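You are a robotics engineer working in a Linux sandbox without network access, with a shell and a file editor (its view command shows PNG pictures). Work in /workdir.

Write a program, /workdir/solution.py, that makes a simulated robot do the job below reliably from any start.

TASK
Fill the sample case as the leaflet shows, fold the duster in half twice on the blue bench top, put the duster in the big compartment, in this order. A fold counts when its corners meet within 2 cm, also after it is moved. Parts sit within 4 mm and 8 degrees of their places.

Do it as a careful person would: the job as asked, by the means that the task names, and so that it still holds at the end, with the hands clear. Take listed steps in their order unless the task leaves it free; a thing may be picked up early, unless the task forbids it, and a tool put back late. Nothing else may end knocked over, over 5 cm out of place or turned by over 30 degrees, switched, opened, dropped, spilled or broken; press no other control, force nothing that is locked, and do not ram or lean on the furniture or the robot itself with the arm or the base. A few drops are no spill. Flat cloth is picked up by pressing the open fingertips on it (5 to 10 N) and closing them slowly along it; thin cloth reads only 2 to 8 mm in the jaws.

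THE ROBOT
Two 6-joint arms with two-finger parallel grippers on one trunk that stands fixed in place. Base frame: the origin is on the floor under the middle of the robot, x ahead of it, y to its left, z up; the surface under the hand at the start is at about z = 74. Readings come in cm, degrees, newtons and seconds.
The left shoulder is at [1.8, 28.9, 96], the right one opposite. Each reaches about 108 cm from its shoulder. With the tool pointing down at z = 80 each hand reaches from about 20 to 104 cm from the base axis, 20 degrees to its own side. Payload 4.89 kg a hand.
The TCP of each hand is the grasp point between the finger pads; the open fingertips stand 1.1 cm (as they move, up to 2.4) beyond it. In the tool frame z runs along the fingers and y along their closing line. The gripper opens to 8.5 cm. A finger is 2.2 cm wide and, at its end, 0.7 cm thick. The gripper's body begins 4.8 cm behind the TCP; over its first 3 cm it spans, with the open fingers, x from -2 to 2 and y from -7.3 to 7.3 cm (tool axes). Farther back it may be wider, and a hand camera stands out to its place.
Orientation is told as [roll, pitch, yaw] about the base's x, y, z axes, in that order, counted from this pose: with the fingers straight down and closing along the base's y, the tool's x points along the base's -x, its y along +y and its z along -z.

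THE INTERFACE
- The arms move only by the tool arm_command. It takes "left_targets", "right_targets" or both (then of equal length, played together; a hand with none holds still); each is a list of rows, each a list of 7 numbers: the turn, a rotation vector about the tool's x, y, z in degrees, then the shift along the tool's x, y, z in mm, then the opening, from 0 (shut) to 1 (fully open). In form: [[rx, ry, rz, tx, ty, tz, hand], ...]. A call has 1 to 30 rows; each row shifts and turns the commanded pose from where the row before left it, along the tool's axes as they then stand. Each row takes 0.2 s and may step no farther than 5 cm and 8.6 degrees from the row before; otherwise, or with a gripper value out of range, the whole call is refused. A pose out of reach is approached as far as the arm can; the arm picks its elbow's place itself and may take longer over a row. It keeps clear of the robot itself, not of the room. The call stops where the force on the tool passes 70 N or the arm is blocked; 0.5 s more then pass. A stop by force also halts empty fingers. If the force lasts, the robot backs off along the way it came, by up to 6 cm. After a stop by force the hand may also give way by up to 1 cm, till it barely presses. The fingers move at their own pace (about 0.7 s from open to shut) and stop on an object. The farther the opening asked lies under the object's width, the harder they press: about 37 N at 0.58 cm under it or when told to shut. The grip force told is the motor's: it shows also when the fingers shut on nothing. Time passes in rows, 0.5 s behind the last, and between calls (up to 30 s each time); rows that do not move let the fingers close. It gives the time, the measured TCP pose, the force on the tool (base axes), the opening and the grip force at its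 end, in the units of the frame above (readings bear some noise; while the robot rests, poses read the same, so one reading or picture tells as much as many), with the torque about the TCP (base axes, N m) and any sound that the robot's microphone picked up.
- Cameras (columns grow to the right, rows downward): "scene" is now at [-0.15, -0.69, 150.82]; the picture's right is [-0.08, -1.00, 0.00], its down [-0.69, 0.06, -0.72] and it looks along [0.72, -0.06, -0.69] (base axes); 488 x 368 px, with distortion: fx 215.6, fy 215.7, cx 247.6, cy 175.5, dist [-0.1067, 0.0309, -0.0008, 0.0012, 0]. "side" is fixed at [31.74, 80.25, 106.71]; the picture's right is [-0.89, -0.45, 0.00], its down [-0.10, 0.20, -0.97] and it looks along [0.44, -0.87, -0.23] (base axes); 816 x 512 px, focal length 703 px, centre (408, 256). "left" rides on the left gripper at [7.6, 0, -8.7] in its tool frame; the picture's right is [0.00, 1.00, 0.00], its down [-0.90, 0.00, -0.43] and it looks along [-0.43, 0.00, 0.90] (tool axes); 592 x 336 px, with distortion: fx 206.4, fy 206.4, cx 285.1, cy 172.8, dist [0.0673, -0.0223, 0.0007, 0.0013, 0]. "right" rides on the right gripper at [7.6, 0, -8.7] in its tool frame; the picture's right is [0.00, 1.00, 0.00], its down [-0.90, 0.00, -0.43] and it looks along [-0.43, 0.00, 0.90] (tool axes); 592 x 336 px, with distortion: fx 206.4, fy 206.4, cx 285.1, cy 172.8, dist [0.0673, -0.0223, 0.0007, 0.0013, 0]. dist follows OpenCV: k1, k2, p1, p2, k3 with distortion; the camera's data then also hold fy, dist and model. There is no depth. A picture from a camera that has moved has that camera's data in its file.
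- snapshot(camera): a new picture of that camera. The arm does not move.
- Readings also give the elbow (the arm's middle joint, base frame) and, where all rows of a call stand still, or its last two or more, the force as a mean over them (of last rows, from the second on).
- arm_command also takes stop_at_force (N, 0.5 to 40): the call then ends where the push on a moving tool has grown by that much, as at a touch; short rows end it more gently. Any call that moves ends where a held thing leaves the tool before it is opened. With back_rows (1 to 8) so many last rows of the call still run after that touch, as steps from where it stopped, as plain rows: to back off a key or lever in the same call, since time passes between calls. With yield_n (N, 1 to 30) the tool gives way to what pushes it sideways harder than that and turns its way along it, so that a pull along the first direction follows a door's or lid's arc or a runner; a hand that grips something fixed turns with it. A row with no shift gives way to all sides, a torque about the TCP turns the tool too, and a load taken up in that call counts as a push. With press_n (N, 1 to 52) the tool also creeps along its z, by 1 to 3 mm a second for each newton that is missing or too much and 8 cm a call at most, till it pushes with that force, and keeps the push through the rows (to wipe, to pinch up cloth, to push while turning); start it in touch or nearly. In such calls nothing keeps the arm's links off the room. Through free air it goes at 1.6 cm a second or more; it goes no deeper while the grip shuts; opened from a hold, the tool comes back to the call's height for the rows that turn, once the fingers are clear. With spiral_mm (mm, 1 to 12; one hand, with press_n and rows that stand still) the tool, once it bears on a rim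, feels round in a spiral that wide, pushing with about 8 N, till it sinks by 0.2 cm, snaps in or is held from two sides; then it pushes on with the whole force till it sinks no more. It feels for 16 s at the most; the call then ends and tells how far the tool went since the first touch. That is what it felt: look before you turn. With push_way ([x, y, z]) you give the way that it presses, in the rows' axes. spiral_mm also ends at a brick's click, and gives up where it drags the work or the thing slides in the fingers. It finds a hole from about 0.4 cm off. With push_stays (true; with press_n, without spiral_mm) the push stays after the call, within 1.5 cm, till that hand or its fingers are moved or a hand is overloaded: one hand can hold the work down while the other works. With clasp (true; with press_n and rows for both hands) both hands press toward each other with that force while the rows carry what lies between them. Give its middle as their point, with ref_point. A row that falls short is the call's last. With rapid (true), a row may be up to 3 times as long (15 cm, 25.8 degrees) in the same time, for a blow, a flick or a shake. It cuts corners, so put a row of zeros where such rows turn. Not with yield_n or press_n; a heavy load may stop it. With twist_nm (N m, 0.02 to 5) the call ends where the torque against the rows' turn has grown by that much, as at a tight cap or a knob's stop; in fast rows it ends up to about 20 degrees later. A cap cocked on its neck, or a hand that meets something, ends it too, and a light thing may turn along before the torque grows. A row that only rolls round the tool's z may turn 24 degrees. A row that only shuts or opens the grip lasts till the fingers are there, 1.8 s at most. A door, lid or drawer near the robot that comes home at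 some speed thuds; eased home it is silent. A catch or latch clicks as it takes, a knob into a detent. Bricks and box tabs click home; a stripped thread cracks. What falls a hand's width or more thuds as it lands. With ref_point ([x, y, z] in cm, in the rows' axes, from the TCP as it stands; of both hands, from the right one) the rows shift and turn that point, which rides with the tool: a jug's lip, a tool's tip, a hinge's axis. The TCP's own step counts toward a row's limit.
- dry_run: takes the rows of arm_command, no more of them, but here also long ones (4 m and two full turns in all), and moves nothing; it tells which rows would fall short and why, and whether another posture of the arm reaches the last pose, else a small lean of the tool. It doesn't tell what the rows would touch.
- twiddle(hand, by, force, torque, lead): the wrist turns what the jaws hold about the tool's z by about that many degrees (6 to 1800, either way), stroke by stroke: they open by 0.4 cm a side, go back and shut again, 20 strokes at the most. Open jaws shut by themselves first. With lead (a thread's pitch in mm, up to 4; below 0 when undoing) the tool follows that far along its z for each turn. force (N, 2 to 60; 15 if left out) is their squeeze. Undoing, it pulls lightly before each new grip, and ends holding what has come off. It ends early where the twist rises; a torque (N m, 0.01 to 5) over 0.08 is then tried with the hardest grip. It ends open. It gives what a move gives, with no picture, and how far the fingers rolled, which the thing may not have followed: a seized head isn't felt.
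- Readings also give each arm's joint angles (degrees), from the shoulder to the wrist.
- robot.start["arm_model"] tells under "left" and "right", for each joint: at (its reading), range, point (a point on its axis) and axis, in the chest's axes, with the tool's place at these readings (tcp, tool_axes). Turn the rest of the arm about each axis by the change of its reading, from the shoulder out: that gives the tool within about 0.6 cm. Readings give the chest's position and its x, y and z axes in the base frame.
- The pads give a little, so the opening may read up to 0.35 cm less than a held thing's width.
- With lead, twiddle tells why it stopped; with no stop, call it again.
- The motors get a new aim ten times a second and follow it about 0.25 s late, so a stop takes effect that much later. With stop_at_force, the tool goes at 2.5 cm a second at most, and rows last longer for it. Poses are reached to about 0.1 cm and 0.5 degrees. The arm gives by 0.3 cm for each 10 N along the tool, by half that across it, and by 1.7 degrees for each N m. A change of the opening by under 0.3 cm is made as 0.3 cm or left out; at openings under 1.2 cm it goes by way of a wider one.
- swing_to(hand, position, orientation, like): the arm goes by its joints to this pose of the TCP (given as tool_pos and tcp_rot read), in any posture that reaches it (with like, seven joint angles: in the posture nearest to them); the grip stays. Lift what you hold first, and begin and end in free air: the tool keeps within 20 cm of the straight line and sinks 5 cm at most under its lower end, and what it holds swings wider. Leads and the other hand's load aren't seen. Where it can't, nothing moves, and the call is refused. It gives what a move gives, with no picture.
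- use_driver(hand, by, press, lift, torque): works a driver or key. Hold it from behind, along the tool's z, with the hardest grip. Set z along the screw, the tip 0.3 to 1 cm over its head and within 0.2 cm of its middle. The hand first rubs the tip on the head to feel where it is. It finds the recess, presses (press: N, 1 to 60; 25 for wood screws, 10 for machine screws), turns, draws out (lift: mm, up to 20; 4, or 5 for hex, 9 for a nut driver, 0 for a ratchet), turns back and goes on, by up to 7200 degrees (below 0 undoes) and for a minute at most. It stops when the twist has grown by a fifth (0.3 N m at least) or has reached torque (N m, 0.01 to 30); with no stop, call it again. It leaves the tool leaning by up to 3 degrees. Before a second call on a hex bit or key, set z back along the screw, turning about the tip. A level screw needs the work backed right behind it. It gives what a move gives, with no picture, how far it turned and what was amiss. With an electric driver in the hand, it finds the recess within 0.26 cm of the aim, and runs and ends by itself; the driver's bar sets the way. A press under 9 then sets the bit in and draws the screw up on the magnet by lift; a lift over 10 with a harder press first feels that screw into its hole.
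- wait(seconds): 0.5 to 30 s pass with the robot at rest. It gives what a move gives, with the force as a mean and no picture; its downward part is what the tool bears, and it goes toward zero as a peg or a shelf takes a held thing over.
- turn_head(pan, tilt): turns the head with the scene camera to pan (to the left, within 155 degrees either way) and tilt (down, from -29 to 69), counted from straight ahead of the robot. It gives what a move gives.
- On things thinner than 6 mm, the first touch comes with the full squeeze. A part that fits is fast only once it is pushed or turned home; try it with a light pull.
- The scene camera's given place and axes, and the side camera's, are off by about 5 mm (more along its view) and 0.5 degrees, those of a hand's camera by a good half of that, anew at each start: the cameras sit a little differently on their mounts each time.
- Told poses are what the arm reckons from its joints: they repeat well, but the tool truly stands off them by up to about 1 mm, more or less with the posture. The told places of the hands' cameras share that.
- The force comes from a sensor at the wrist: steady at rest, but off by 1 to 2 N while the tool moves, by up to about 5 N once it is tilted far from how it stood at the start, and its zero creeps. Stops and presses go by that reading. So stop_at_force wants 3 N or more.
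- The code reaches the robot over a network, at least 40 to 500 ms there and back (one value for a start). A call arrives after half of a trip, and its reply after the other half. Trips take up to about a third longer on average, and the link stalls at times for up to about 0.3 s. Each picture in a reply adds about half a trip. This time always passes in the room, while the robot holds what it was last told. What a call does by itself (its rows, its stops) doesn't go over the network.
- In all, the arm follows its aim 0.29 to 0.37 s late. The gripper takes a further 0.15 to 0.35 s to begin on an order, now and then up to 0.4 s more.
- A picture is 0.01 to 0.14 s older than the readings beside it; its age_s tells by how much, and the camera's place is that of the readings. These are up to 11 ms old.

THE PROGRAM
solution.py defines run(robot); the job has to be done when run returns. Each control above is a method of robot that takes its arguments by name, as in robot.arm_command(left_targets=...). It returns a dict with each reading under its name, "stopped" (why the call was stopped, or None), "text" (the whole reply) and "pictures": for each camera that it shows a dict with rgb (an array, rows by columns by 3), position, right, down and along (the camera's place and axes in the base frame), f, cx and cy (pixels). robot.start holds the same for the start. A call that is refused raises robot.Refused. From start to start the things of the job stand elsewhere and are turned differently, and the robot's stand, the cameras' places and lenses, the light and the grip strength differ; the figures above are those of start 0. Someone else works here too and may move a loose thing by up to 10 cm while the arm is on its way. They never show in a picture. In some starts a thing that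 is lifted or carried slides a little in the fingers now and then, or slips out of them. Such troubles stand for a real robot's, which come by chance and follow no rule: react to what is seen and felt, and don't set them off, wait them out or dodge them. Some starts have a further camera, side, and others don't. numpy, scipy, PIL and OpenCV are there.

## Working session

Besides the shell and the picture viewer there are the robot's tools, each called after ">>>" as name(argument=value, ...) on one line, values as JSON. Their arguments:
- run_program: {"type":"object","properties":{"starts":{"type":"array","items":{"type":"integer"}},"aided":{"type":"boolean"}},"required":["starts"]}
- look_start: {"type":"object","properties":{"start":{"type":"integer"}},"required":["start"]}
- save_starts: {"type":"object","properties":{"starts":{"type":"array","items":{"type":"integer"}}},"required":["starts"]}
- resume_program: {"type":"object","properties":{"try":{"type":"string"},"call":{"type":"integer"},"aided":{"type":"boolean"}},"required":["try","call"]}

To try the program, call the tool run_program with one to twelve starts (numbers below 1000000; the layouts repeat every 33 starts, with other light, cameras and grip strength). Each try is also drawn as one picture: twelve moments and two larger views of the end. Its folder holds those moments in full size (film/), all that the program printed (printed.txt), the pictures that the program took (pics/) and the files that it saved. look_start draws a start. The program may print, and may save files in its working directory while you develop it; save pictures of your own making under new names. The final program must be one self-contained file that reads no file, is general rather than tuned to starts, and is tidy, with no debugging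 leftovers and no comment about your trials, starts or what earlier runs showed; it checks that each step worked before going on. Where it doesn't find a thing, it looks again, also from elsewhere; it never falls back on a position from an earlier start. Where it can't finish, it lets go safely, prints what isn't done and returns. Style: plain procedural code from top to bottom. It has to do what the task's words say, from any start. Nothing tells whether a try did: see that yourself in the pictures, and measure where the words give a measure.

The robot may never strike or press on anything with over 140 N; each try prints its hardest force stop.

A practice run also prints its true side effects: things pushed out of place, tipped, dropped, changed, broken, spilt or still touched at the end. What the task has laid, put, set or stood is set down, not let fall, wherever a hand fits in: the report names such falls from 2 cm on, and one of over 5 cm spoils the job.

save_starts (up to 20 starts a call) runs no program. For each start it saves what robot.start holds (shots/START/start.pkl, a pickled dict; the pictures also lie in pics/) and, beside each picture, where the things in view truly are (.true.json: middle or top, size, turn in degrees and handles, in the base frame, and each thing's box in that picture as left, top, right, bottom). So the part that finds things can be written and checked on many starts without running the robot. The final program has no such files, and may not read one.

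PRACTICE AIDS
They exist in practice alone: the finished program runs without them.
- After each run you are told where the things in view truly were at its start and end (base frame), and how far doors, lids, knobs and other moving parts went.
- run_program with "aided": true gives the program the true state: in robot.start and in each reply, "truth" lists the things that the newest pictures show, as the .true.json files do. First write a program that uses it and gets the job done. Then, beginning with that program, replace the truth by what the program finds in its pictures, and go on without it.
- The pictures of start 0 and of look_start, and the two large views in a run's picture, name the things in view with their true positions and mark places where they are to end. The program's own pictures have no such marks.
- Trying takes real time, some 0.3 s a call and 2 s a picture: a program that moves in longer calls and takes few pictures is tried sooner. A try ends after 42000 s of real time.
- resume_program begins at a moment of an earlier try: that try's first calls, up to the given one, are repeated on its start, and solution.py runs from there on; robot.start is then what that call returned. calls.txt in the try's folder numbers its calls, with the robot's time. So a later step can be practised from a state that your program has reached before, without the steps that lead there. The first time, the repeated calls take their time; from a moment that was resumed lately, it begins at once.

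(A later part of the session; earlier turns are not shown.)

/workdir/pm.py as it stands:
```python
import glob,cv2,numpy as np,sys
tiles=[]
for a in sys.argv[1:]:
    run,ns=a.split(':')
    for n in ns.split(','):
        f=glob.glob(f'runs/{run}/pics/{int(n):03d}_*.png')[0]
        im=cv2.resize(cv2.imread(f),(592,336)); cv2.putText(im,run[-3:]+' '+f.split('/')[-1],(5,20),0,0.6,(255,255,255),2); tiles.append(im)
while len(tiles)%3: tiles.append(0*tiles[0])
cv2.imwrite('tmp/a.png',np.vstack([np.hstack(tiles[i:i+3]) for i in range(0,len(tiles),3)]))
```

>>> run_program(starts=[327,336,337,338,339,340,341,342,343,344,345,346])

```text
start 327: the program ran to its end; ended at 752 s after 431 calls; force stops 0; side effects: none; picture: runs/031_start327/film.png
truly, at the start (base frame, cm): sample case middle [77.0, 1.8, 75.1], turned -2.0 degrees; neon sample middle [71.1, -44.9, 74.8], turned -161.0 degrees; neon sample middle [82.8, -43.2, 74.8], turned 148.0 degrees; neon sample middle [65.7, -21.7, 74.8], turned -94.0 degrees; neon sample middle [98.9, -11.1, 74.8], turned 145.0 degrees; neon sample middle [66.4, -37.7, 74.8], turned 91.0 degrees; neon sample middle [100.5, -34.0, 74.8], turned -10.0 degrees; neon sample middle [74.4, -32.9, 74.8], turned -84.0 degrees; neon sample middle [63.1, -27.3, 74.8], turned -125.0 degrees; remote middle [80.4, -24.8, 74.8], turned 83.0 degrees; battery pack middle [91.4, -33.8, 75.1], turned 44.0 degrees; duster middle [86.1, 32.0, 76.4], its own corners [[80.2, 39.8, 75.6], [87.0, 35.7, 74.1], [93.6, 30.3, 74.1], [82.2, 37.6, 77.1]], 19% lying open; blue bench top top [94.0, 10.0, 74.0], turned -90.0 degrees; big compartment top [72.8, -4.1, 74.5], turned -2.0 degrees
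truly, at the end (base frame, cm): sample case middle [77.0, 1.8, 75.1], turned -2.0 degrees; neon sample middle [65.8, 12.5, 75.3], turned -2.0 degrees; neon sample middle [68.9, 12.4, 75.3], turned 178.0 degrees; neon sample middle [72.3, 12.2, 75.3], turned -2.0 degrees; neon sample middle [75.6, 12.1, 75.3], turned 178.0 degrees; neon sample middle [78.9, 12.1, 75.3], turned 178.0 degrees; neon sample middle [82.2, 12.1, 75.3], turned -1.0 degrees; neon sample middle [85.5, 11.8, 75.3], turned -1.0 degrees; neon sample middle [88.7, 11.9, 75.3], turned 179.0 degrees; remote middle [86.9, 0.4, 75.3], turned -1.0 degrees; battery pack middle [86.6, -9.1, 75.6], turned 178.0 degrees; duster middle [72.4, -4.3, 74.9], its own corners [[65.1, -10.8, 74.8], [65.2, -10.8, 74.6], [65.3, -11.3, 74.9], [65.0, -11.2, 74.9]], 27% lying open; blue bench top top [94.0, 10.0, 74.0], turned -90.0 degrees; big compartment top [72.8, -4.1, 74.5], turned -2.0 degrees
Done.

start 336: the program ran to its end; ended at 1157 s after 642 calls; force stops 0; side effects: none; picture: runs/031_start336/film.png
truly, at the start (base frame, cm): sample case middle [79.7, 0.2, 75.1], turned -98.0 degrees; neon sample middle [70.3, -44.2, 74.8], turned -16.0 degrees; neon sample middle [88.5, -40.1, 74.8], turned -172.0 degrees; neon sample middle [67.4, -20.3, 74.8], turned -95.0 degrees; neon sample middle [74.8, -28.1, 74.8], turned -2.0 degrees; neon sample middle [62.9, -40.2, 74.8], turned -39.0 degrees; neon sample middle [61.9, -27.8, 74.8], turned 156.0 degrees; neon sample middle [88.8, -25.1, 74.8], turned 128.0 degrees; neon sample middle [67.7, -31.2, 74.8], turned 163.0 degrees; remote middle [77.8, -42.4, 74.8], turned -135.0 degrees; battery pack middle [98.5, -20.8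, 75.1], turned -133.0 degrees; duster middle [84.2, 28.3, 76.4], its own corners [[79.2, 38.2, 75.2], [83.5, 30.0, 74.1], [92.1, 28.2, 74.1], [80.4, 35.7, 76.0]], 20% lying open; blue bench top top [94.0, 10.0, 74.0], turned -90.0 degrees; big compartment top [74.3, 5.0, 74.5], turned -98.0 degrees
truly, at the end (base frame, cm): sample case middle [79.5, 0.2, 75.1], turned -98.0 degrees; neon sample middle [91.4, 10.1, 75.3], turned -98.0 degrees; neon sample middle [90.9, 6.9, 75.3], turned -98.0 degrees; neon sample middle [90.4, 3.6, 75.3], turned -98.0 degrees; neon sample middle [90.0, 0.4, 75.3], turned -98.0 degrees; neon sample middle [89.5, -2.8, 75.3], turned -98.0 degrees; neon sample middle [89.1, -6.2, 75.3], turned 82.0 degrees; neon sample middle [88.5, -9.4, 75.3], turned 82.0 degrees; neon sample middle [88.1, -12.7, 75.3], turned 82.0 degrees; remote middle [76.8, -9.5, 75.3], turned -98.0 degrees; battery pack middle [67.6, -8.2, 75.6], turned -98.0 degrees; duster middle [73.7, 5.4, 74.9], its own corners [[67.8, 13.4, 74.8], [67.7, 13.5, 74.6], [67.9, 12.7, 75.8], [67.8, 12.9, 75.7]], 26% lying open; blue bench top top [94.0, 10.0, 74.0], turned -90.0 degrees; big compartment top [74.1, 5.0, 74.5], turned -98.0 degrees
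Done.

start 337: the program ran to its end; ended at 882 s after 450 calls; force stops 0; side effects: none; picture: runs/031_start337/film.png
truly, at the start (base frame, cm): sample case middle [80.0, -8.9, 75.1], turned 107.0 degrees; neon sample middle [96.4, -42.1, 74.8], turned -30.0 degrees; neon sample middle [62.4, -32.9, 74.8], turned 162.0 degrees; neon sample middle [88.6, -55.9, 74.8], turned 107.0 degrees; neon sample middle [70.6, -40.1, 74.8], turned -109.0 degrees; neon sample middle [79.7, -45.7, 74.8], turned -98.0 degrees; neon sample middle [89.6, -41.1, 74.8], turned -164.0 degrees; neon sample middle [78.7, -52.9, 74.8], turned 11.0 degrees; neon sample middle [68.1, -55.3, 74.8], turned -171.0 degrees; remote middle [81.8, -35.6, 74.8], turned -4.0 degrees; battery pack middle [69.9, -46.4, 75.1], turned -44.0 degrees; duster middle [81.5, 26.1, 75.7], its own corners [[75.8, 35.1, 76.0], [80.5, 27.7, 74.1], [90.8, 21.5, 74.7], [82.2, 34.7, 74.1]], 24% lying open; blue bench top top [94.0, 0.0, 74.0], turned -90.0 degrees; big compartment top [86.9, -11.0, 74.5], turned 107.0 degrees
truly, at the end (base frame, cm): sample case middle [79.7, -9.0, 75.1], turned 107.0 degrees; neon sample middle [73.2, -23.2, 75.3], turned -72.0 degrees; neon sample middle [72.2, -20.0, 75.3], turned 108.0 degrees; neon sample middle [71.2, -16.7, 75.3], turned 108.0 degrees; neon sample middle [70.2, -13.6, 75.3], turned -73.0 degrees; neon sample middle [69.2, -10.6, 75.3], turned -72.0 degrees; neon sample middle [68.3, -7.3, 75.3], turned -72.0 degrees; neon sample middle [67.3, -4.2, 75.3], turned 107.0 degrees; neon sample middle [66.3, -1.1, 75.3], turned -73.0 degrees; remote middle [77.8, 0.9, 75.3], turned 107.0 degrees; battery pack middle [86.7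, 3.6, 75.6], turned -72.0 degrees; duster middle [86.2, -11.0, 75.2], its own corners [[81.6, -19.6, 74.8], [82.0, -19.6, 74.7], [82.4, -19.9, 74.6], [82.3, -19.4, 75.2]], 25% lying open; blue bench top top [94.0, 0.0, 74.0], turned -90.0 degrees; big compartment top [86.6, -11.0, 74.5], turned 107.0 degrees
Done.

start 338: the program ran to its end; ended at 623 s after 373 calls; force stops 0; side effects: none; picture: runs/031_start338/film.png
truly, at the start (base frame, cm): sample case middle [79.2, -2.4, 75.1], turned 7.0 degrees; neon sample middle [71.1, -49.6, 74.8], turned -83.0 degrees; neon sample middle [67.8, -36.2, 74.8], turned 76.0 degrees; neon sample middle [68.9, -26.3, 74.8], turned -85.0 degrees; neon sample middle [84.6, -30.9, 74.8], turned 6.0 degrees; neon sample middle [72.0, -41.1, 74.8], turned -102.0 degrees; neon sample middle [92.9, -46.0, 74.8], turned -71.0 degrees; neon sample middle [83.0, -42.5, 74.8], turned 57.0 degrees; neon sample middle [77.6, -32.8, 74.8], turned -113.0 degrees; remote middle [92.5, -25.5, 74.8], turned 105.0 degrees; battery pack middle [83.9, -50.3, 75.1], turned 43.0 degrees; duster middle [79.2, 26.8, 75.8], its own corners [[70.8, 33.6, 75.2], [78.2, 31.3, 74.1], [86.0, 28.4, 74.1], [72.0, 32.1, 75.5]], 19% lying open; blue bench top top [94.0, 5.0, 74.0], turned -90.0 degrees; big compartment top [76.0, -8.9, 74.5], turned 7.0 degrees
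truly, at the end (base frame, cm): sample case middle [79.2, -2.4, 75.1], turned 7.0 degrees; neon sample middle [66.4, 6.4, 75.3], turned 7.0 degrees; neon sample middle [69.6, 6.9, 75.3], turned -173.0 degrees; neon sample middle [72.9, 7.2, 75.3], turned 7.0 degrees; neon sample middle [76.2, 7.7, 75.3], turned -173.0 degrees; neon sample middle [79.6, 8.1, 75.3], turned 7.0 degrees; neon sample middle [82.8, 8.5, 75.3], turned 7.0 degrees; neon sample middle [86.1, 8.9, 75.3], turned -173.0 degrees; neon sample middle [89.2, 9.4, 75.3], turned -173.0 degrees; remote middle [89.2, -2.5, 75.3], turned -173.0 degrees; battery pack middle [90.4, -11.6, 75.6], turned -173.0 degrees; duster middle [75.5, -9.1, 75.2], its own corners [[69.6, -16.9, 74.7], [69.7, -16.8, 74.6], [69.7, -16.8, 75.0], [69.5, -16.5, 74.9]], 25% lying open; blue bench top top [94.0, 5.0, 74.0], turned -90.0 degrees; big compartment top [76.0, -8.9, 74.5], turned 7.0 degrees
Done.

start 339: the program ran to its end; ended at 733 s after 388 calls; force stops 0; side effects: none; picture: runs/031_start339/film.png
truly, at the start (base frame, cm): sample case middle [82.2, 0.7, 75.1], turned -91.0 degrees; neon sample middle [75.7, -24.8, 74.8], turned 7.0 degrees; neon sample middle [66.3, -45.3, 74.8], turned 176.0 degrees; neon sample middle [75.2, -40.6, 74.8], turned -144.0 degrees; neon sample middle [61.9, -50.4, 74.8], turned 179.0 degrees; neon sample middle [80.1, -49.2, 74.8], turned 79.0 degrees; neon sample middle [65.2, -24.2, 74.8], turned 57.0 degrees; neon sample middle [94.0, -47.8, 74.8], turned 108.0 degrees; neon sample middle [67.5, -32.6, 74.8], turned -106.0 degrees; remote middle [96.4, -31.5, 74.8], turned 67.0 degrees; battery pack middle [88.5, -19.8, 75.1],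 turned -175.0 degrees; duster middle [82.9, 25.2, 75.7], its own corners [[76.9, 32.6, 76.3], [81.6, 28.3, 74.1], [95.3, 20.2, 74.1], [80.9, 33.0, 76.2]], 27% lying open; blue bench top top [94.0, 5.0, 74.0], turned -90.0 degrees; big compartment top [76.2, 4.8, 74.5], turned -91.0 degrees
truly, at the end (base frame, cm): sample case middle [81.9, 0.7, 75.1], turned -90.0 degrees; neon sample middle [92.3, 12.1, 75.3], turned 89.0 degrees; neon sample middle [92.2, 8.9, 75.3], turned -91.0 degrees; neon sample middle [92.2, 5.6, 75.3], turned -90.0 degrees; neon sample middle [92.3, 2.2, 75.3], turned -90.0 degrees; neon sample middle [92.2, -1.0, 75.3], turned 89.0 degrees; neon sample middle [92.2, -4.3, 75.3], turned 89.0 degrees; neon sample middle [92.2, -7.7, 75.3], turned 89.0 degrees; neon sample middle [92.1, -10.9, 75.3], turned -91.0 degrees; remote middle [80.5, -9.3, 75.3], turned 90.0 degrees; battery pack middle [71.2, -9.3, 75.6], turned 90.0 degrees; duster middle [75.4, 4.3, 75.0], its own corners [[68.4, -2.3, 75.1], [68.7, -2.3, 75.4], [68.4, -2.8, 74.6], [68.4, -2.6, 74.8]], 24% lying open; blue bench top top [94.0, 5.0, 74.0], turned -90.0 degrees; big compartment top [75.9, 4.7, 74.5], turned -90.0 degrees
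Done.

start 340: the program ran to its end; ended at 969 s after 508 calls; force stops 0; side effects: none; picture: runs/031_start340/film.png
truly, at the start (base frame, cm): sample case middle [86.1, -5.6, 75.1], turned -87.0 degrees; neon sample middle [81.1, -37.0, 74.8], turned 3.0 degrees; neon sample middle [74.5, -29.3, 74.8], turned 143.0 degrees; neon sample middle [105.0, -43.7, 74.8], turned 102.0 degrees; neon sample middle [80.2, -46.9, 74.8], turned 172.0 degrees; neon sample middle [96.2, -49.7, 74.8], turned -110.0 degrees; neon sample middle [86.3, -38.8, 74.8], turned -169.0 degrees; neon sample middle [86.7, -26.7, 74.8], turned -49.0 degrees; neon sample middle [68.8, -43.1, 74.8], turned -159.0 degrees; remote middle [96.3, -30.4, 74.8], turned -8.0 degrees; battery pack middle [88.8, -55.8, 75.1], turned 116.0 degrees; duster middle [87.9, 20.2, 75.7], its own corners [[81.9, 27.6, 76.3], [86.6, 23.4, 74.1], [100.3, 15.3, 74.1], [85.9, 28.0, 76.2]], 27% lying open; blue bench top top [99.0, 0.0, 74.0], turned -90.0 degrees; big compartment top [80.0, -1.9, 74.5], turned -87.0 degrees
truly, at the end (base frame, cm): sample case middle [85.5, -5.7, 75.1], turned -87.0 degrees; neon sample middle [95.2, 6.4, 75.3], turned -87.0 degrees; neon sample middle [95.4, 3.0, 75.3], turned 93.0 degrees; neon sample middle [95.5, -0.3, 75.3], turned 93.0 degrees; neon sample middle [95.7, -3.4, 75.3], turned -87.0 degrees; neon sample middle [95.9, -6.8, 75.3], turned -87.0 degrees; neon sample middle [96.1, -10.1, 75.3], turned -87.0 degrees; neon sample middle [96.2, -13.4, 75.3], turned -87.0 degrees; neon sample middle [96.4, -16.7, 75.3], turned -87.0 degrees; remote middle [84.7, -15.7, 75.3], turned -86.0 degrees; battery pack middle [75.4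, -16.2, 75.6], turned 93.0 degrees; duster middle [79.0, -2.1, 75.0], its own corners [[72.5, -9.4, 74.8], [72.6, -9.3, 74.6], [72.6, -9.5, 75.1], [72.7, -9.5, 74.9]], 26% lying open; blue bench top top [99.0, 0.0, 74.0], turned -90.0 degrees; big compartment top [79.3, -2.0, 74.5], turned -87.0 degrees
Done.

start 341: the program ran to its end; ended at 1282 s after 661 calls; force stops 0; side effects: none; picture: runs/031_start341/film.png
truly, at the start (base frame, cm): sample case middle [76.8, 5.5, 75.1], turned -90.0 degrees; neon sample middle [80.1, -19.1, 74.8], turned -175.0 degrees; neon sample middle [87.6, -22.1, 74.8], turned -32.0 degrees; neon sample middle [64.1, -35.9, 74.8], turned 61.0 degrees; neon sample middle [72.5, -24.2, 74.8], turned -100.0 degrees; neon sample middle [73.6, -39.1, 74.8], turned -120.0 degrees; neon sample middle [66.2, -19.1, 74.8], turned 100.0 degrees; neon sample middle [94.8, -13.8, 74.8], turned 100.0 degrees; neon sample middle [78.5, -31.3, 74.8], turned 35.0 degrees; remote middle [94.8, -27.0, 74.8], turned 177.0 degrees; battery pack middle [96.3, -38.7, 75.1], turned 47.0 degrees; duster middle [77.9, 31.1, 76.1], its own corners [[69.9, 38.3, 75.4], [77.5, 35.4, 74.1], [86.6, 32.5, 74.4], [71.0, 37.0, 76.4]], 21% lying open; blue bench top top [94.0, 15.0, 74.0], turned -90.0 degrees; big compartment top [70.8, 9.5, 74.5], turned -90.0 degrees
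truly, at the end (base frame, cm): sample case middle [76.6, 5.5, 75.1], turned -90.0 degrees; neon sample middle [87.1, 17.0, 75.3], turned -90.0 degrees; neon sample middle [87.0, 13.7, 75.3], turned -91.0 degrees; neon sample middle [86.9, 10.4, 75.3], turned 89.0 degrees; neon sample middle [87.0, 7.1, 75.3], turned -91.0 degrees; neon sample middle [86.9, 3.7, 75.3], turned -91.0 degrees; neon sample middle [86.9, 0.5, 75.3], turned 89.0 degrees; neon sample middle [86.9, -2.8, 75.3], turned 89.0 degrees; neon sample middle [87.0, -6.1, 75.3], turned 89.0 degrees; remote middle [75.4, -4.5, 75.3], turned 90.0 degrees; battery pack middle [66.0, -4.4, 75.6], turned 90.0 degrees; duster middle [70.4, 9.8, 74.9], its own corners [[63.2, 16.8, 75.0], [63.7, 16.7, 75.1], [63.2, 16.8, 74.7], [63.3, 16.8, 74.8]], 26% lying open; blue bench top top [94.0, 15.0, 74.0], turned -90.0 degrees; big compartment top [70.6, 9.5, 74.5], turned -90.0 degrees; marker middle [70.1, -84.8, 74.8], turned 5.0 degrees
Done.

start 342: the program ran to its end; ended at 645 s after 391 calls; force stops 0; side effects: none; picture: runs/031_start342/film.png
truly, at the start (base frame, cm): sample case middle [81.0, 3.3, 75.1], turned -5.0 degrees; neon sample middle [66.9, -18.8, 74.8], turned 92.0 degrees; neon sample middle [66.0, -45.5, 74.8], turned -161.0 degrees; neon sample middle [66.3, -33.3, 74.8], turned -6.0 degrees; neon sample middle [85.7, -41.5, 74.8], turned -104.0 degrees; neon sample middle [75.1, -32.1, 74.8], turned 142.0 degrees; neon sample middle [86.1, -31.4, 74.8], turned 66.0 degrees; neon sample middle [97.5, -21.1, 74.8], turned -3.0 degrees; neon sample middle [64.1, -24.6, 74.8], turned -104.0 degrees; remote middle [75.0, -43.0, 74.8], turned 41.0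 degrees; battery pack middle [82.7, -21.9, 75.1], turned -33.0 degrees; duster middle [86.8, 34.9, 75.6], its own corners [[79.2, 43.0, 74.3], [85.4, 37.3, 74.1], [95.7, 32.3, 74.1], [89.3, 44.6, 74.1]], 28% lying open; blue bench top top [94.0, 10.0, 74.0], turned -90.0 degrees; big compartment top [76.5, -2.3, 74.5], turned -5.0 degrees
truly, at the end (base frame, cm): sample case middle [80.9, 3.2, 75.1], turned -5.0 degrees; neon sample middle [70.4, 14.5, 75.3], turned 175.0 degrees; neon sample middle [73.6, 14.3, 75.3], turned -5.0 degrees; neon sample middle [76.9, 13.9, 75.3], turned -6.0 degrees; neon sample middle [80.2, 13.8, 75.3], turned -5.0 degrees; neon sample middle [83.4, 13.3, 75.3], turned 175.0 degrees; neon sample middle [86.8, 13.2, 75.3], turned -5.0 degrees; neon sample middle [90.1, 12.9, 75.3], turned -5.0 degrees; neon sample middle [93.3, 12.6, 75.3], turned 174.0 degrees; remote middle [90.8, 1.0, 75.3], turned 175.0 degrees; battery pack middle [90.0, -8.2, 75.6], turned -5.0 degrees; duster middle [75.8, -2.0, 75.2], its own corners [[70.3, 5.5, 74.8], [69.5, 5.3, 75.1], [69.9, 5.6, 75.2], [70.5, 5.3, 74.6]], 24% lying open; blue bench top top [94.0, 10.0, 74.0], turned -90.0 degrees; big compartment top [76.4, -2.4, 74.5], turned -5.0 degrees
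Done.

start 343: the program ran to its end; ended at 1005 s after 554 calls; force stops 0; side effects: none; picture: runs/031_start343/film.png
truly, at the start (base frame, cm): sample case middle [83.1, 4.8, 75.1], turned -89.0 degrees; neon sample middle [61.7, -14.7, 74.8], turned -5.0 degrees; neon sample middle [67.7, -40.2, 74.8], turned -130.0 degrees; neon sample middle [76.8, -31.7, 74.8], turned -6.0 degrees; neon sample middle [84.3, -22.2, 74.8], turned 167.0 degrees; neon sample middle [76.3, -20.9, 74.8], turned 92.0 degrees; neon sample middle [87.1, -39.2, 74.8], turned 1.0 degrees; neon sample middle [81.4, -47.1, 74.8], turned -78.0 degrees; neon sample middle [69.6, -27.6, 74.8], turned 36.0 degrees; remote middle [92.3, -20.0, 74.8], turned -121.0 degrees; battery pack middle [97.5, -44.9, 75.1], turned 129.0 degrees; duster middle [82.2, 26.4, 76.3], its own corners [[74.0, 30.4, 76.2], [81.8, 26.7, 74.1], [90.7, 27.0, 74.1], [77.5, 32.1, 75.2]], 20% lying open; blue bench top top [94.0, 10.0, 74.0], turned -90.0 degrees; big compartment top [77.0, 8.6, 74.5], turned -89.0 degrees
truly, at the end (base frame, cm): sample case middle [82.6, 4.8, 75.1], turned -89.0 degrees; neon sample middle [92.9, 16.5, 75.3], turned 91.0 degrees; neon sample middle [92.8, 13.2, 75.3], turned 91.0 degrees; neon sample middle [92.9, 9.9, 75.3], turned -89.0 degrees; neon sample middle [92.9, 6.6, 75.3], turned 91.0 degrees; neon sample middle [93.0, 3.3, 75.3], turned 91.0 degrees; neon sample middle [93.0, 0.0, 75.3], turned 90.0 degrees; neon sample middle [93.0, -3.3, 75.3], turned -90.0 degrees; neon sample middle [93.1, -6.7, 75.3], turned 90.0 degrees; remote middle [81.5, -5.2, 75.3], turned -90.0 degrees; battery pack middle [72.2, -5.3, 75.6], turned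 90.0 degrees; duster middle [75.8, 8.5, 75.0], its own corners [[69.0, 1.5, 74.6], [69.2, 1.4, 74.8], [68.8, 1.4, 75.0], [69.6, 1.6, 75.2]], 24% lying open; blue bench top top [94.0, 10.0, 74.0], turned -90.0 degrees; big compartment top [76.6, 8.7, 74.5], turned -89.0 degrees
Done.

start 344: the program ran to its end; ended at 725 s after 399 calls; force stops 0; side effects: none; picture: runs/031_start344/film.png
truly, at the start (base frame, cm): sample case middle [79.6, 16.0, 75.1], turned -91.0 degrees; neon sample middle [68.1, -21.0, 74.8], turned 80.0 degrees; neon sample middle [81.4, -23.7, 74.8], turned 95.0 degrees; neon sample middle [78.5, -31.9, 74.8], turned -130.0 degrees; neon sample middle [77.8, -4.1, 74.8], turned 87.0 degrees; neon sample middle [67.0, -33.6, 74.8], turned -16.0 degrees; neon sample middle [60.5, -23.8, 74.8], turned 22.0 degrees; neon sample middle [76.9, -11.5, 74.8], turned 67.0 degrees; neon sample middle [85.8, -12.4, 74.8], turned -7.0 degrees; remote middle [95.0, -8.9, 74.8], turned 167.0 degrees; battery pack middle [105.1, -22.6, 75.1], turned 75.0 degrees; duster middle [82.9, 40.2, 75.7], its own corners [[76.9, 47.6, 76.3], [81.6, 43.3, 74.1], [95.3, 35.2, 74.1], [80.9, 48.0, 76.2]], 27% lying open; blue bench top top [94.0, 20.0, 74.0], turned -90.0 degrees; big compartment top [73.7, 20.1, 74.5], turned -91.0 degrees
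truly, at the end (base frame, cm): sample case middle [79.3, 16.1, 75.1], turned -91.0 degrees; neon sample middle [89.9, 27.5, 75.3], turned 89.0 degrees; neon sample middle [89.9, 24.1, 75.3], turned -91.0 degrees; neon sample middle [89.8, 20.9, 75.3], turned -92.0 degrees; neon sample middle [89.7, 17.6, 75.3], turned 89.0 degrees; neon sample middle [89.6, 14.2, 75.3], turned 89.0 degrees; neon sample middle [89.7, 10.9, 75.3], turned 89.0 degrees; neon sample middle [89.6, 7.7, 75.3], turned 89.0 degrees; neon sample middle [89.5, 4.4, 75.3], turned -91.0 degrees; remote middle [77.9, 6.2, 75.3], turned 89.0 degrees; battery pack middle [68.6, 6.3, 75.6], turned 89.0 degrees; duster middle [72.4, 20.3, 75.1], its own corners [[65.9, 27.3, 75.7], [66.5, 27.1, 76.4], [65.7, 27.4, 75.8], [67.0, 27.2, 76.0]], 25% lying open; blue bench top top [94.0, 20.0, 74.0], turned -90.0 degrees; big compartment top [73.4, 20.2, 74.5], turned -91.0 degrees; marker middle [70.1, -79.8, 74.8], turned 5.0 degrees; torch middle [70.0, -87.0, 75.2], turned -6.0 degrees
Done.

start 345: the program ran to its end; ended at 2179 s after 1235 calls; force stops 1, the hardest at 70 N; side effects: none; picture: runs/031_start345/film.png
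truly, at the start (base frame, cm): sample case middle [79.5, 2.5, 75.1], turned 4.0 degrees; neon sample middle [88.2, -19.2, 74.8], turned 110.0 degrees; neon sample middle [60.3, -36.0, 74.8], turned -3.0 degrees; neon sample middle [77.2, -23.3, 74.8], turned -96.0 degrees; neon sample middle [74.2, -41.6, 74.8], turned -96.0 degrees; neon sample middle [90.5, -46.7, 74.8], turned -141.0 degrees; neon sample middle [103.3, -38.8, 74.8], turned -12.0 degrees; neon sample middle [73.2, -34.4, 74.8], turned 122.0 degrees; neon sample middle [64.3, -38.7, 74.8], turned -168.0 degrees; remote middle [100.5, -25.6, 74.8], turned 18.0 degrees; battery pack middle [91.4, -33.1, 75.1], turned 170.0 degrees; duster middle [80.0, 35.2, 76.6], its own corners [[77.6, 45.2, 76.2], [82.0, 38.6, 74.1], [87.0, 29.1, 74.1], [77.9, 39.1, 76.7]], 18% lying open; blue bench top top [94.0, 10.0, 74.0], turned -90.0 degrees; big compartment top [75.9, -3.8, 74.5], turned 4.0 degrees
truly, at the end (base frame, cm): sample case middle [78.8, 2.3, 75.1], turned 3.0 degrees; neon sample middle [66.8, 12.1, 75.3], turned -177.0 degrees; neon sample middle [67.4, -25.6, 74.6], turned 96.0 degrees; neon sample middle [73.4, 12.4, 75.3], turned 3.0 degrees; neon sample middle [76.6, 12.6, 75.3], turned 3.0 degrees; neon sample middle [79.8, 12.8, 75.3], turned 3.0 degrees; neon sample middle [83.2, 13.1, 75.3], turned 3.0 degrees; neon sample middle [86.5, 13.2, 75.3], turned -177.0 degrees; neon sample middle [78.2, -32.1, 74.8], turned -148.0 degrees; remote middle [88.8, 1.6, 75.3], turned -177.0 degrees; battery pack middle [89.4, -7.7, 75.6], turned -177.0 degrees; duster middle [74.6, -4.0, 75.0], its own corners [[67.7, -11.9, 74.6], [67.9, -11.8, 75.1], [69.6, -11.5, 75.9], [67.6, -9.6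, 74.6]], 26% lying open; blue bench top top [94.0, 10.0, 74.0], turned -90.0 degrees; big compartment top [75.2, -3.9, 74.5], turned 3.0 degrees
Not done: the orange is not in its pocket; the white is not in its pocket.

start 346: the program ran to its end; ended at 705 s after 413 calls; force stops 0; side effects: none; picture: runs/031_start346/film.png
truly, at the start (base frame, cm): sample case middle [82.3, -21.3, 75.1], turned 87.0 degrees; neon sample middle [80.1, -47.1, 74.8], turned -72.0 degrees; neon sample middle [65.9, -50.7, 74.8], turned -97.0 degrees; neon sample middle [95.7, -53.1, 74.8], turned 79.0 degrees; neon sample middle [79.6, -53.6, 74.8], turned -59.0 degrees; neon sample middle [78.7, -60.6, 74.8], turned 93.0 degrees; neon sample middle [96.3, -62.5, 74.8], turned 142.0 degrees; neon sample middle [84.9, -40.8, 74.8], turned -108.0 degrees; neon sample middle [70.6, -42.5, 74.8], turned -71.0 degrees; remote middle [97.3, -44.3, 74.8], turned -87.0 degrees; battery pack middle [65.8, -60.5, 75.1], turned -128.0 degrees; duster middle [79.3, 15.8, 75.9], its own corners [[72.5, 21.6, 76.4], [78.9, 19.2, 74.1], [88.8, 15.8, 74.1], [75.2, 18.8, 77.0]], 20% lying open; blue bench top top [94.0, -10.0, 74.0], turned -90.0 degrees; big compartment top [88.1, -25.6, 74.5], turned 87.0 degrees
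truly, at the end (base frame, cm): sample case middle [82.1, -21.3, 75.1], turned 87.0 degrees; neon sample middle [71.1, -32.2, 75.3], turned -93.0 degrees; neon sample middle [71.2, -28.9, 75.3], turned -93.0 degrees; neon sample middle [71.4, -25.6, 75.3], turned 87.0 degrees; neon sample middle [71.6, -22.3, 75.3], turned -93.0 degrees; neon sample middle [71.7, -19.0, 75.3], turned 87.0 degrees; neon sample middle [71.9, -15.7, 75.3], turned 87.0 degrees; neon sample middle [72.1, -12.5, 75.3], turned -93.0 degrees; neon sample middle [72.2, -9.2, 75.3], turned -93.0 degrees; remote middle [83.8, -11.3, 75.3], turned -94.0 degrees; battery pack middle [93.0, -11.8, 75.6], turned -93.0 degrees; duster middle [87.7, -25.8, 74.9], its own corners [[80.1, -32.3, 75.1], [80.3, -32.3, 74.9], [80.3, -32.4, 74.7], [80.5, -32.1, 75.2]], 26% lying open; blue bench top top [94.0, -10.0, 74.0], turned -90.0 degrees; big compartment top [87.9, -25.6, 74.5], turned 87.0 degrees; neon gull middle [64.2, 88.5, 74.8], turned -91.0 degrees; neon gull middle [70.5, 88.5, 74.8], turned -90.0 degrees
Done.
```

```bash
cd /workdir && cat > tmp/judge31.py <<'EOF'
import numpy as np, itertools
D={
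327:((77,1.8,-2),[(65.8,12.5,-2),(68.9,12.4,178),(72.3,12.2,-2),(75.6,12.1,178),(78.9,12.1,178),(82.2,12.1,-1),(85.5,11.8,-1),(88.7,11.9,179),(86.9,.4,-1),(86.6,-9.1,178)],[[65.1,-10.8,74.8],[65.2,-10.8,74.6],[65.3,-11.3,74.9],[65.0,-11.2,74.9]]),
336:((79.5,.2,-98),[(91.4,10.1,-98),(90.9,6.9,-98),(90.4,3.6,-98),(90,.4,-98),(89.5,-2.8,-98),(89.1,-6.2,82),(88.5,-9.4,82),(88.1,-12.7,82),(76.8,-9.5,-98),(67.6,-8.2,-98)],[[67.8,13.4,74.8],[67.7,13.5,74.6],[67.9,12.7,75.8],[67.8,12.9,75.7]]),
337:((79.7,-9,107),[(73.2,-23.2,-72),(72.2,-20,108),(71.2,-16.7,108),(70.2,-13.6,-73),(69.2,-10.6,-72),(68.3,-7.3,-72),(67.3,-4.2,107),(66.3,-1.1,-73),(77.8,.9,107),(86.7,3.6,-72)],[[81.6,-19.6,74.8],[82.0,-19.6,74.7],[82.4,-19.9,74.6],[82.3,-19.4,75.2]]),
338:((79.2,-2.4,7),[(66.4,6.4,7),(69.6,6.9,-173),(72.9,7.2,7),(76.2,7.7,-173),(79.6,8.1,7),(82.8,8.5,7),(86.1,8.9,-173),(89.2,9.4,-173),(89.2,-2.5,-173),(90.4,-11.6,-173)],[[69.6,-16.9,74.7],[69.7,-16.8,74.6],[69.7,-16.8,75.0],[69.5,-16.5,74.9]]),
339:((81.9,.7,-90),[(92.3,12.1,89),(92.2,8.9,-91),(92.2,5.6,-90),(92.3,2.2,-90),(92.2,-1,89),(92.2,-4.3,89),(92.2,-7.7,89),(92.1,-10.9,-91),(80.5,-9.3,90),(71.2,-9.3,90)],[[68.4,-2.3,75.1],[68.7,-2.3,75.4],[68.4,-2.8,74.6],[68.4,-2.6,74.8]]),
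340:((85.5,-5.7,-87),[(95.2,6.4,-87),(95.4,3,93),(95.5,-.3,93),(95.7,-3.4,-87),(95.9,-6.8,-87),(96.1,-10.1,-87),(96.2,-13.4,-87),(96.4,-16.7,-87),(84.7,-15.7,-86),(75.4,-16.2,93)],[[72.5,-9.4,74.8],[72.6,-9.3,74.6],[72.6,-9.5,75.1],[72.7,-9.5,74.9]]),
341:((76.6,5.5,-90),[(87.1,17,-90),(87,13.7,-91),(86.9,10.4,89),(87,7.1,-91),(86.9,3.7,-91),(86.9,.5,89),(86.9,-2.8,89),(87,-6.1,89),(75.4,-4.5,90),(66,-4.4,90)],[[63.2,16.8,75.0],[63.7,16.7,75.1],[63.2,16.8,74.7],[63.3,16.8,74.8]]),
342:((80.9,3.2,-5),[(70.4,14.5,175),(73.6,14.3,-5),(76.9,13.9,-6),(80.2,13.8,-5),(83.4,13.3,175),(86.8,13.2,-5),(90.1,12.9,-5),(93.3,12.6,174),(90.8,1,175),(90,-8.2,-5)],[[70.3,5.5,74.8],[69.5,5.3,75.1],[69.9,5.6,75.2],[70.5,5.3,74.6]]),
343:((82.6,4.8,-89),[(92.9,16.5,91),(92.8,13.2,91),(92.9,9.9,-89),(92.9,6.6,91),(93,3.3,91),(93,0,90),(93,-3.3,-90),(93.1,-6.7,90),(81.5,-5.2,-90),(72.2,-5.3,90)],[[69.0,1.5,74.6],[69.2,1.4,74.8],[68.8,1.4,75.0],[69.6,1.6,75.2]]),
344:((79.3,16.1,-91),[(89.9,27.5,89),(89.9,24.1,-91),(89.8,20.9,-92),(89.7,17.6,89),(89.6,14.2,89),(89.7,10.9,89),(89.6,7.7,89),(89.5,4.4,-91),(77.9,6.2,89),(68.6,6.3,89)],[[65.9,27.3,75.7],[66.5,27.1,76.4],[65.7,27.4,75.8],[67.0,27.2,76.0]]),
345:((78.8,2.3,3),[(66.8,12.1,-177),(67.4,-25.6,96),(73.4,12.4,3),(76.6,12.6,3),(79.8,12.8,3),(83.2,13.1,3),(86.5,13.2,-177),(78.2,-32.1,-148),(88.8,1.6,-177),(89.4,-7.7,-177)],[[67.7,-11.9,74.6],[67.9,-11.8,75.1],[69.6,-11.5,75.9],[67.6,-9.6,74.6]]),
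346:((82.1,-21.3,87),[(71.1,-32.2,-93),(71.2,-28.9,-93),(71.4,-25.6,87),(71.6,-22.3,-93),(71.7,-19,87),(71.9,-15.7,87),(72.1,-12.5,-93),(72.2,-9.2,-93),(83.8,-11.3,-94),(93,-11.8,-93)],[[80.1,-32.3,75.1],[80.3,-32.3,74.9],[80.3,-32.4,74.7],[80.5,-32.1,75.2]])}
P=[(3.272*(k-3.5),10.4) for k in range(8)]+[(9.93,-1.12),(9.93,-10.35)]
for s,(c,parts,C) in D.items():
    a=np.radians(c[2]); R=np.array([[np.cos(a),np.sin(a)],[-np.sin(a),np.cos(a)]])
    e=max(np.linalg.norm(R@(np.array(p[:2])-c[:2])-q) for p,q in zip(parts,P)); t=max(abs((p[2]-c[2]+90)%180-90) for p in parts)
    print(s,'worst part %.1f mm %d deg'%(10*e,t),'corners %.2f cm'%max(np.linalg.norm(np.subtract(u,v)) for u,v in itertools.combinations(C,2)))
EOF
python3 tmp/judge31.py; ls runs/031_start345/pics | grep png | sed 's/.png//' | tr '\n' ' '; grep -v -E "s (arm_command|snapshot)$" runs/031_start345/calls.txt | head
```

```text
327 worst part 3.0 mm 1 deg corners 0.59 cm
336 worst part 2.7 mm 0 deg corners 1.46 cm
337 worst part 2.3 mm 1 deg corners 0.88 cm
338 worst part 2.2 mm 0 deg corners 0.47 cm
339 worst part 3.6 mm 1 deg corners 0.99 cm
340 worst part 2.9 mm 1 deg corners 0.54 cm
341 worst part 2.5 mm 1 deg corners 0.65 cm
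342 worst part 2.5 mm 1 deg corners 1.12 cm
343 worst part 2.5 mm 1 deg corners 0.85 cm
344 worst part 1.9 mm 1 deg corners 1.33 cm
345 worst part 468.2 mm 87 deg corners 3.05 cm
346 worst part 1.7 mm 1 deg corners 0.62 cm
000_left 000_right 000_scene 000_side 003_right 008_left 011_left 013_left 017_right 020_right 022_right 025_right 035_right 046_right 049_right 060_right 063_right 071_right 077_right 083_right 089_right 1004_right 1006_right 1008_right 1011_right 101_right 1020_right 1022_right 1035_right 1044_right 1046_right 104_right 1055_right 1057_right 1071_right 1080_right 1082_right 1084_right 1086_right 1088_right 1090_right 1092_right 1094_right 1097_left 1099_left 109_right 1102_right 1105_left 1108_right 1110_right 1112_right 1114_right 1116_right 1120_left 1123_right 1125_right 1127_right 1129_right 112_right 1131_right 1134_left 1137_right 1139_right 1141_right 1143_right 1145_right 1147_right 114_right 1150_left 1153_right 1155_right 1157_right 1159_scene 1160_scene 1162_left 1170_scene 1172_scene 1174_scene 1176_scene 1177_scene 1184_scene 1188_scene 1195_scene 1202_right 1204_right 120_right 1210_right 1216_right 1222_right 1230_left 1231_right 123_right 1240_right 1242_right 1249_right 1255_right 125_right 1261_right 1269_left 1270_right 1279_right 1281_right 1283_right 1289_right 1302_right 1304_right 131_right 134_right 136_right 142_right 144_right 147_right 157_right 159_right 169_right 172_right 186_right 196_right 198_right 208_right 211_right 225_right 235_right 237_right 247_right 249_right 263_right 273_right 281_right 291_right 293_right 301_right 311_right 313_right 322_right 331_right 333_right 335_right 350_left 359_left 368_left 372_right 374_right 389_left 392_right 395_left 398_right 400_right 403_right 405_right 407_right 409_right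 412_left 414_left 418_right 421_left 424_right 426_right 428_right 430_right 432_right 435_right 438_left 441_right 450_right 452_right 461_right 470_right 472_right 474_right 488_right 496_right 505_right 507_right 510_right 519_right 521_right 534_right 544_right 546_right 555_right 557_right 571_right 580_right 582_right 591_right 593_right 595_right 597_right 607_right 609_right 622_right 631_right 633_right 643_right 645_right 658_right 667_right 669_right 679_right 681_right 694_right 703_right 705_right 715_right 717_right 730_right 739_right 741_right 751_right 753_right 766_right 775_right 777_right 786_right 788_right 802_right 811_right 813_right 822_right 824_right 838_right 848_left 856_left 865_left 867_left 870_right 874_left 877_right 879_right 881_right 883_right 885_right 888_left 891_right 893_right 895_right 897_right 899_right 902_left 905_right 908_right 910_right 912_right 914_right 916_right 919_left 922_right 924_right 933_right 935_right 948_right 958_right 960_right 969_right 971_right 984_right 993_right 995_right 
```

View /workdir/runs/031_start345/film.png

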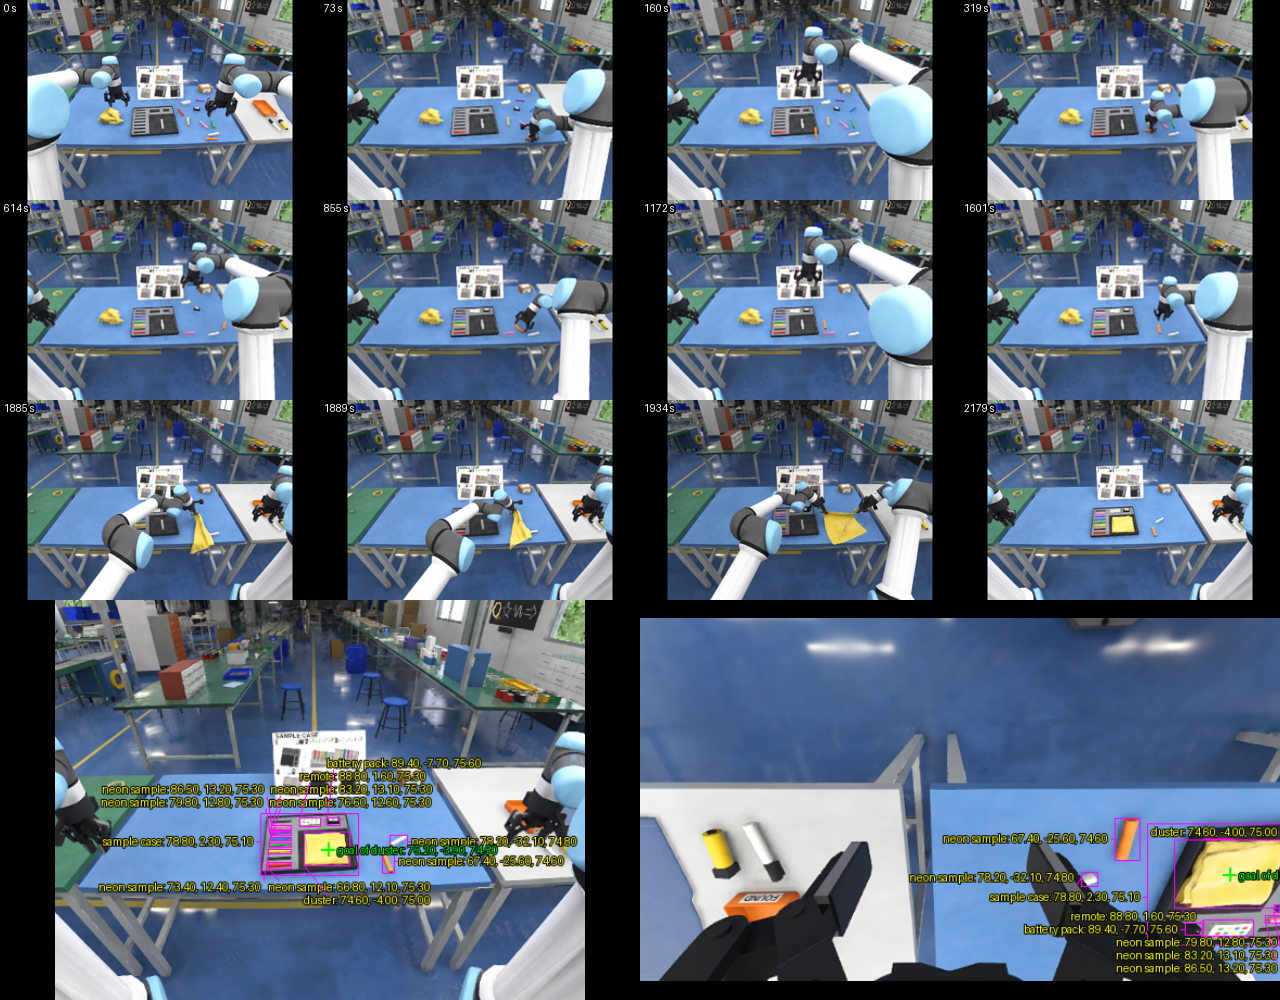

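```bash
cd /workdir && python3 pm.py 031_start345:3,49,60,63,71,77,83,89,101,104,109,112,114,120,123,125,131,134
```

```text
(no output)
```

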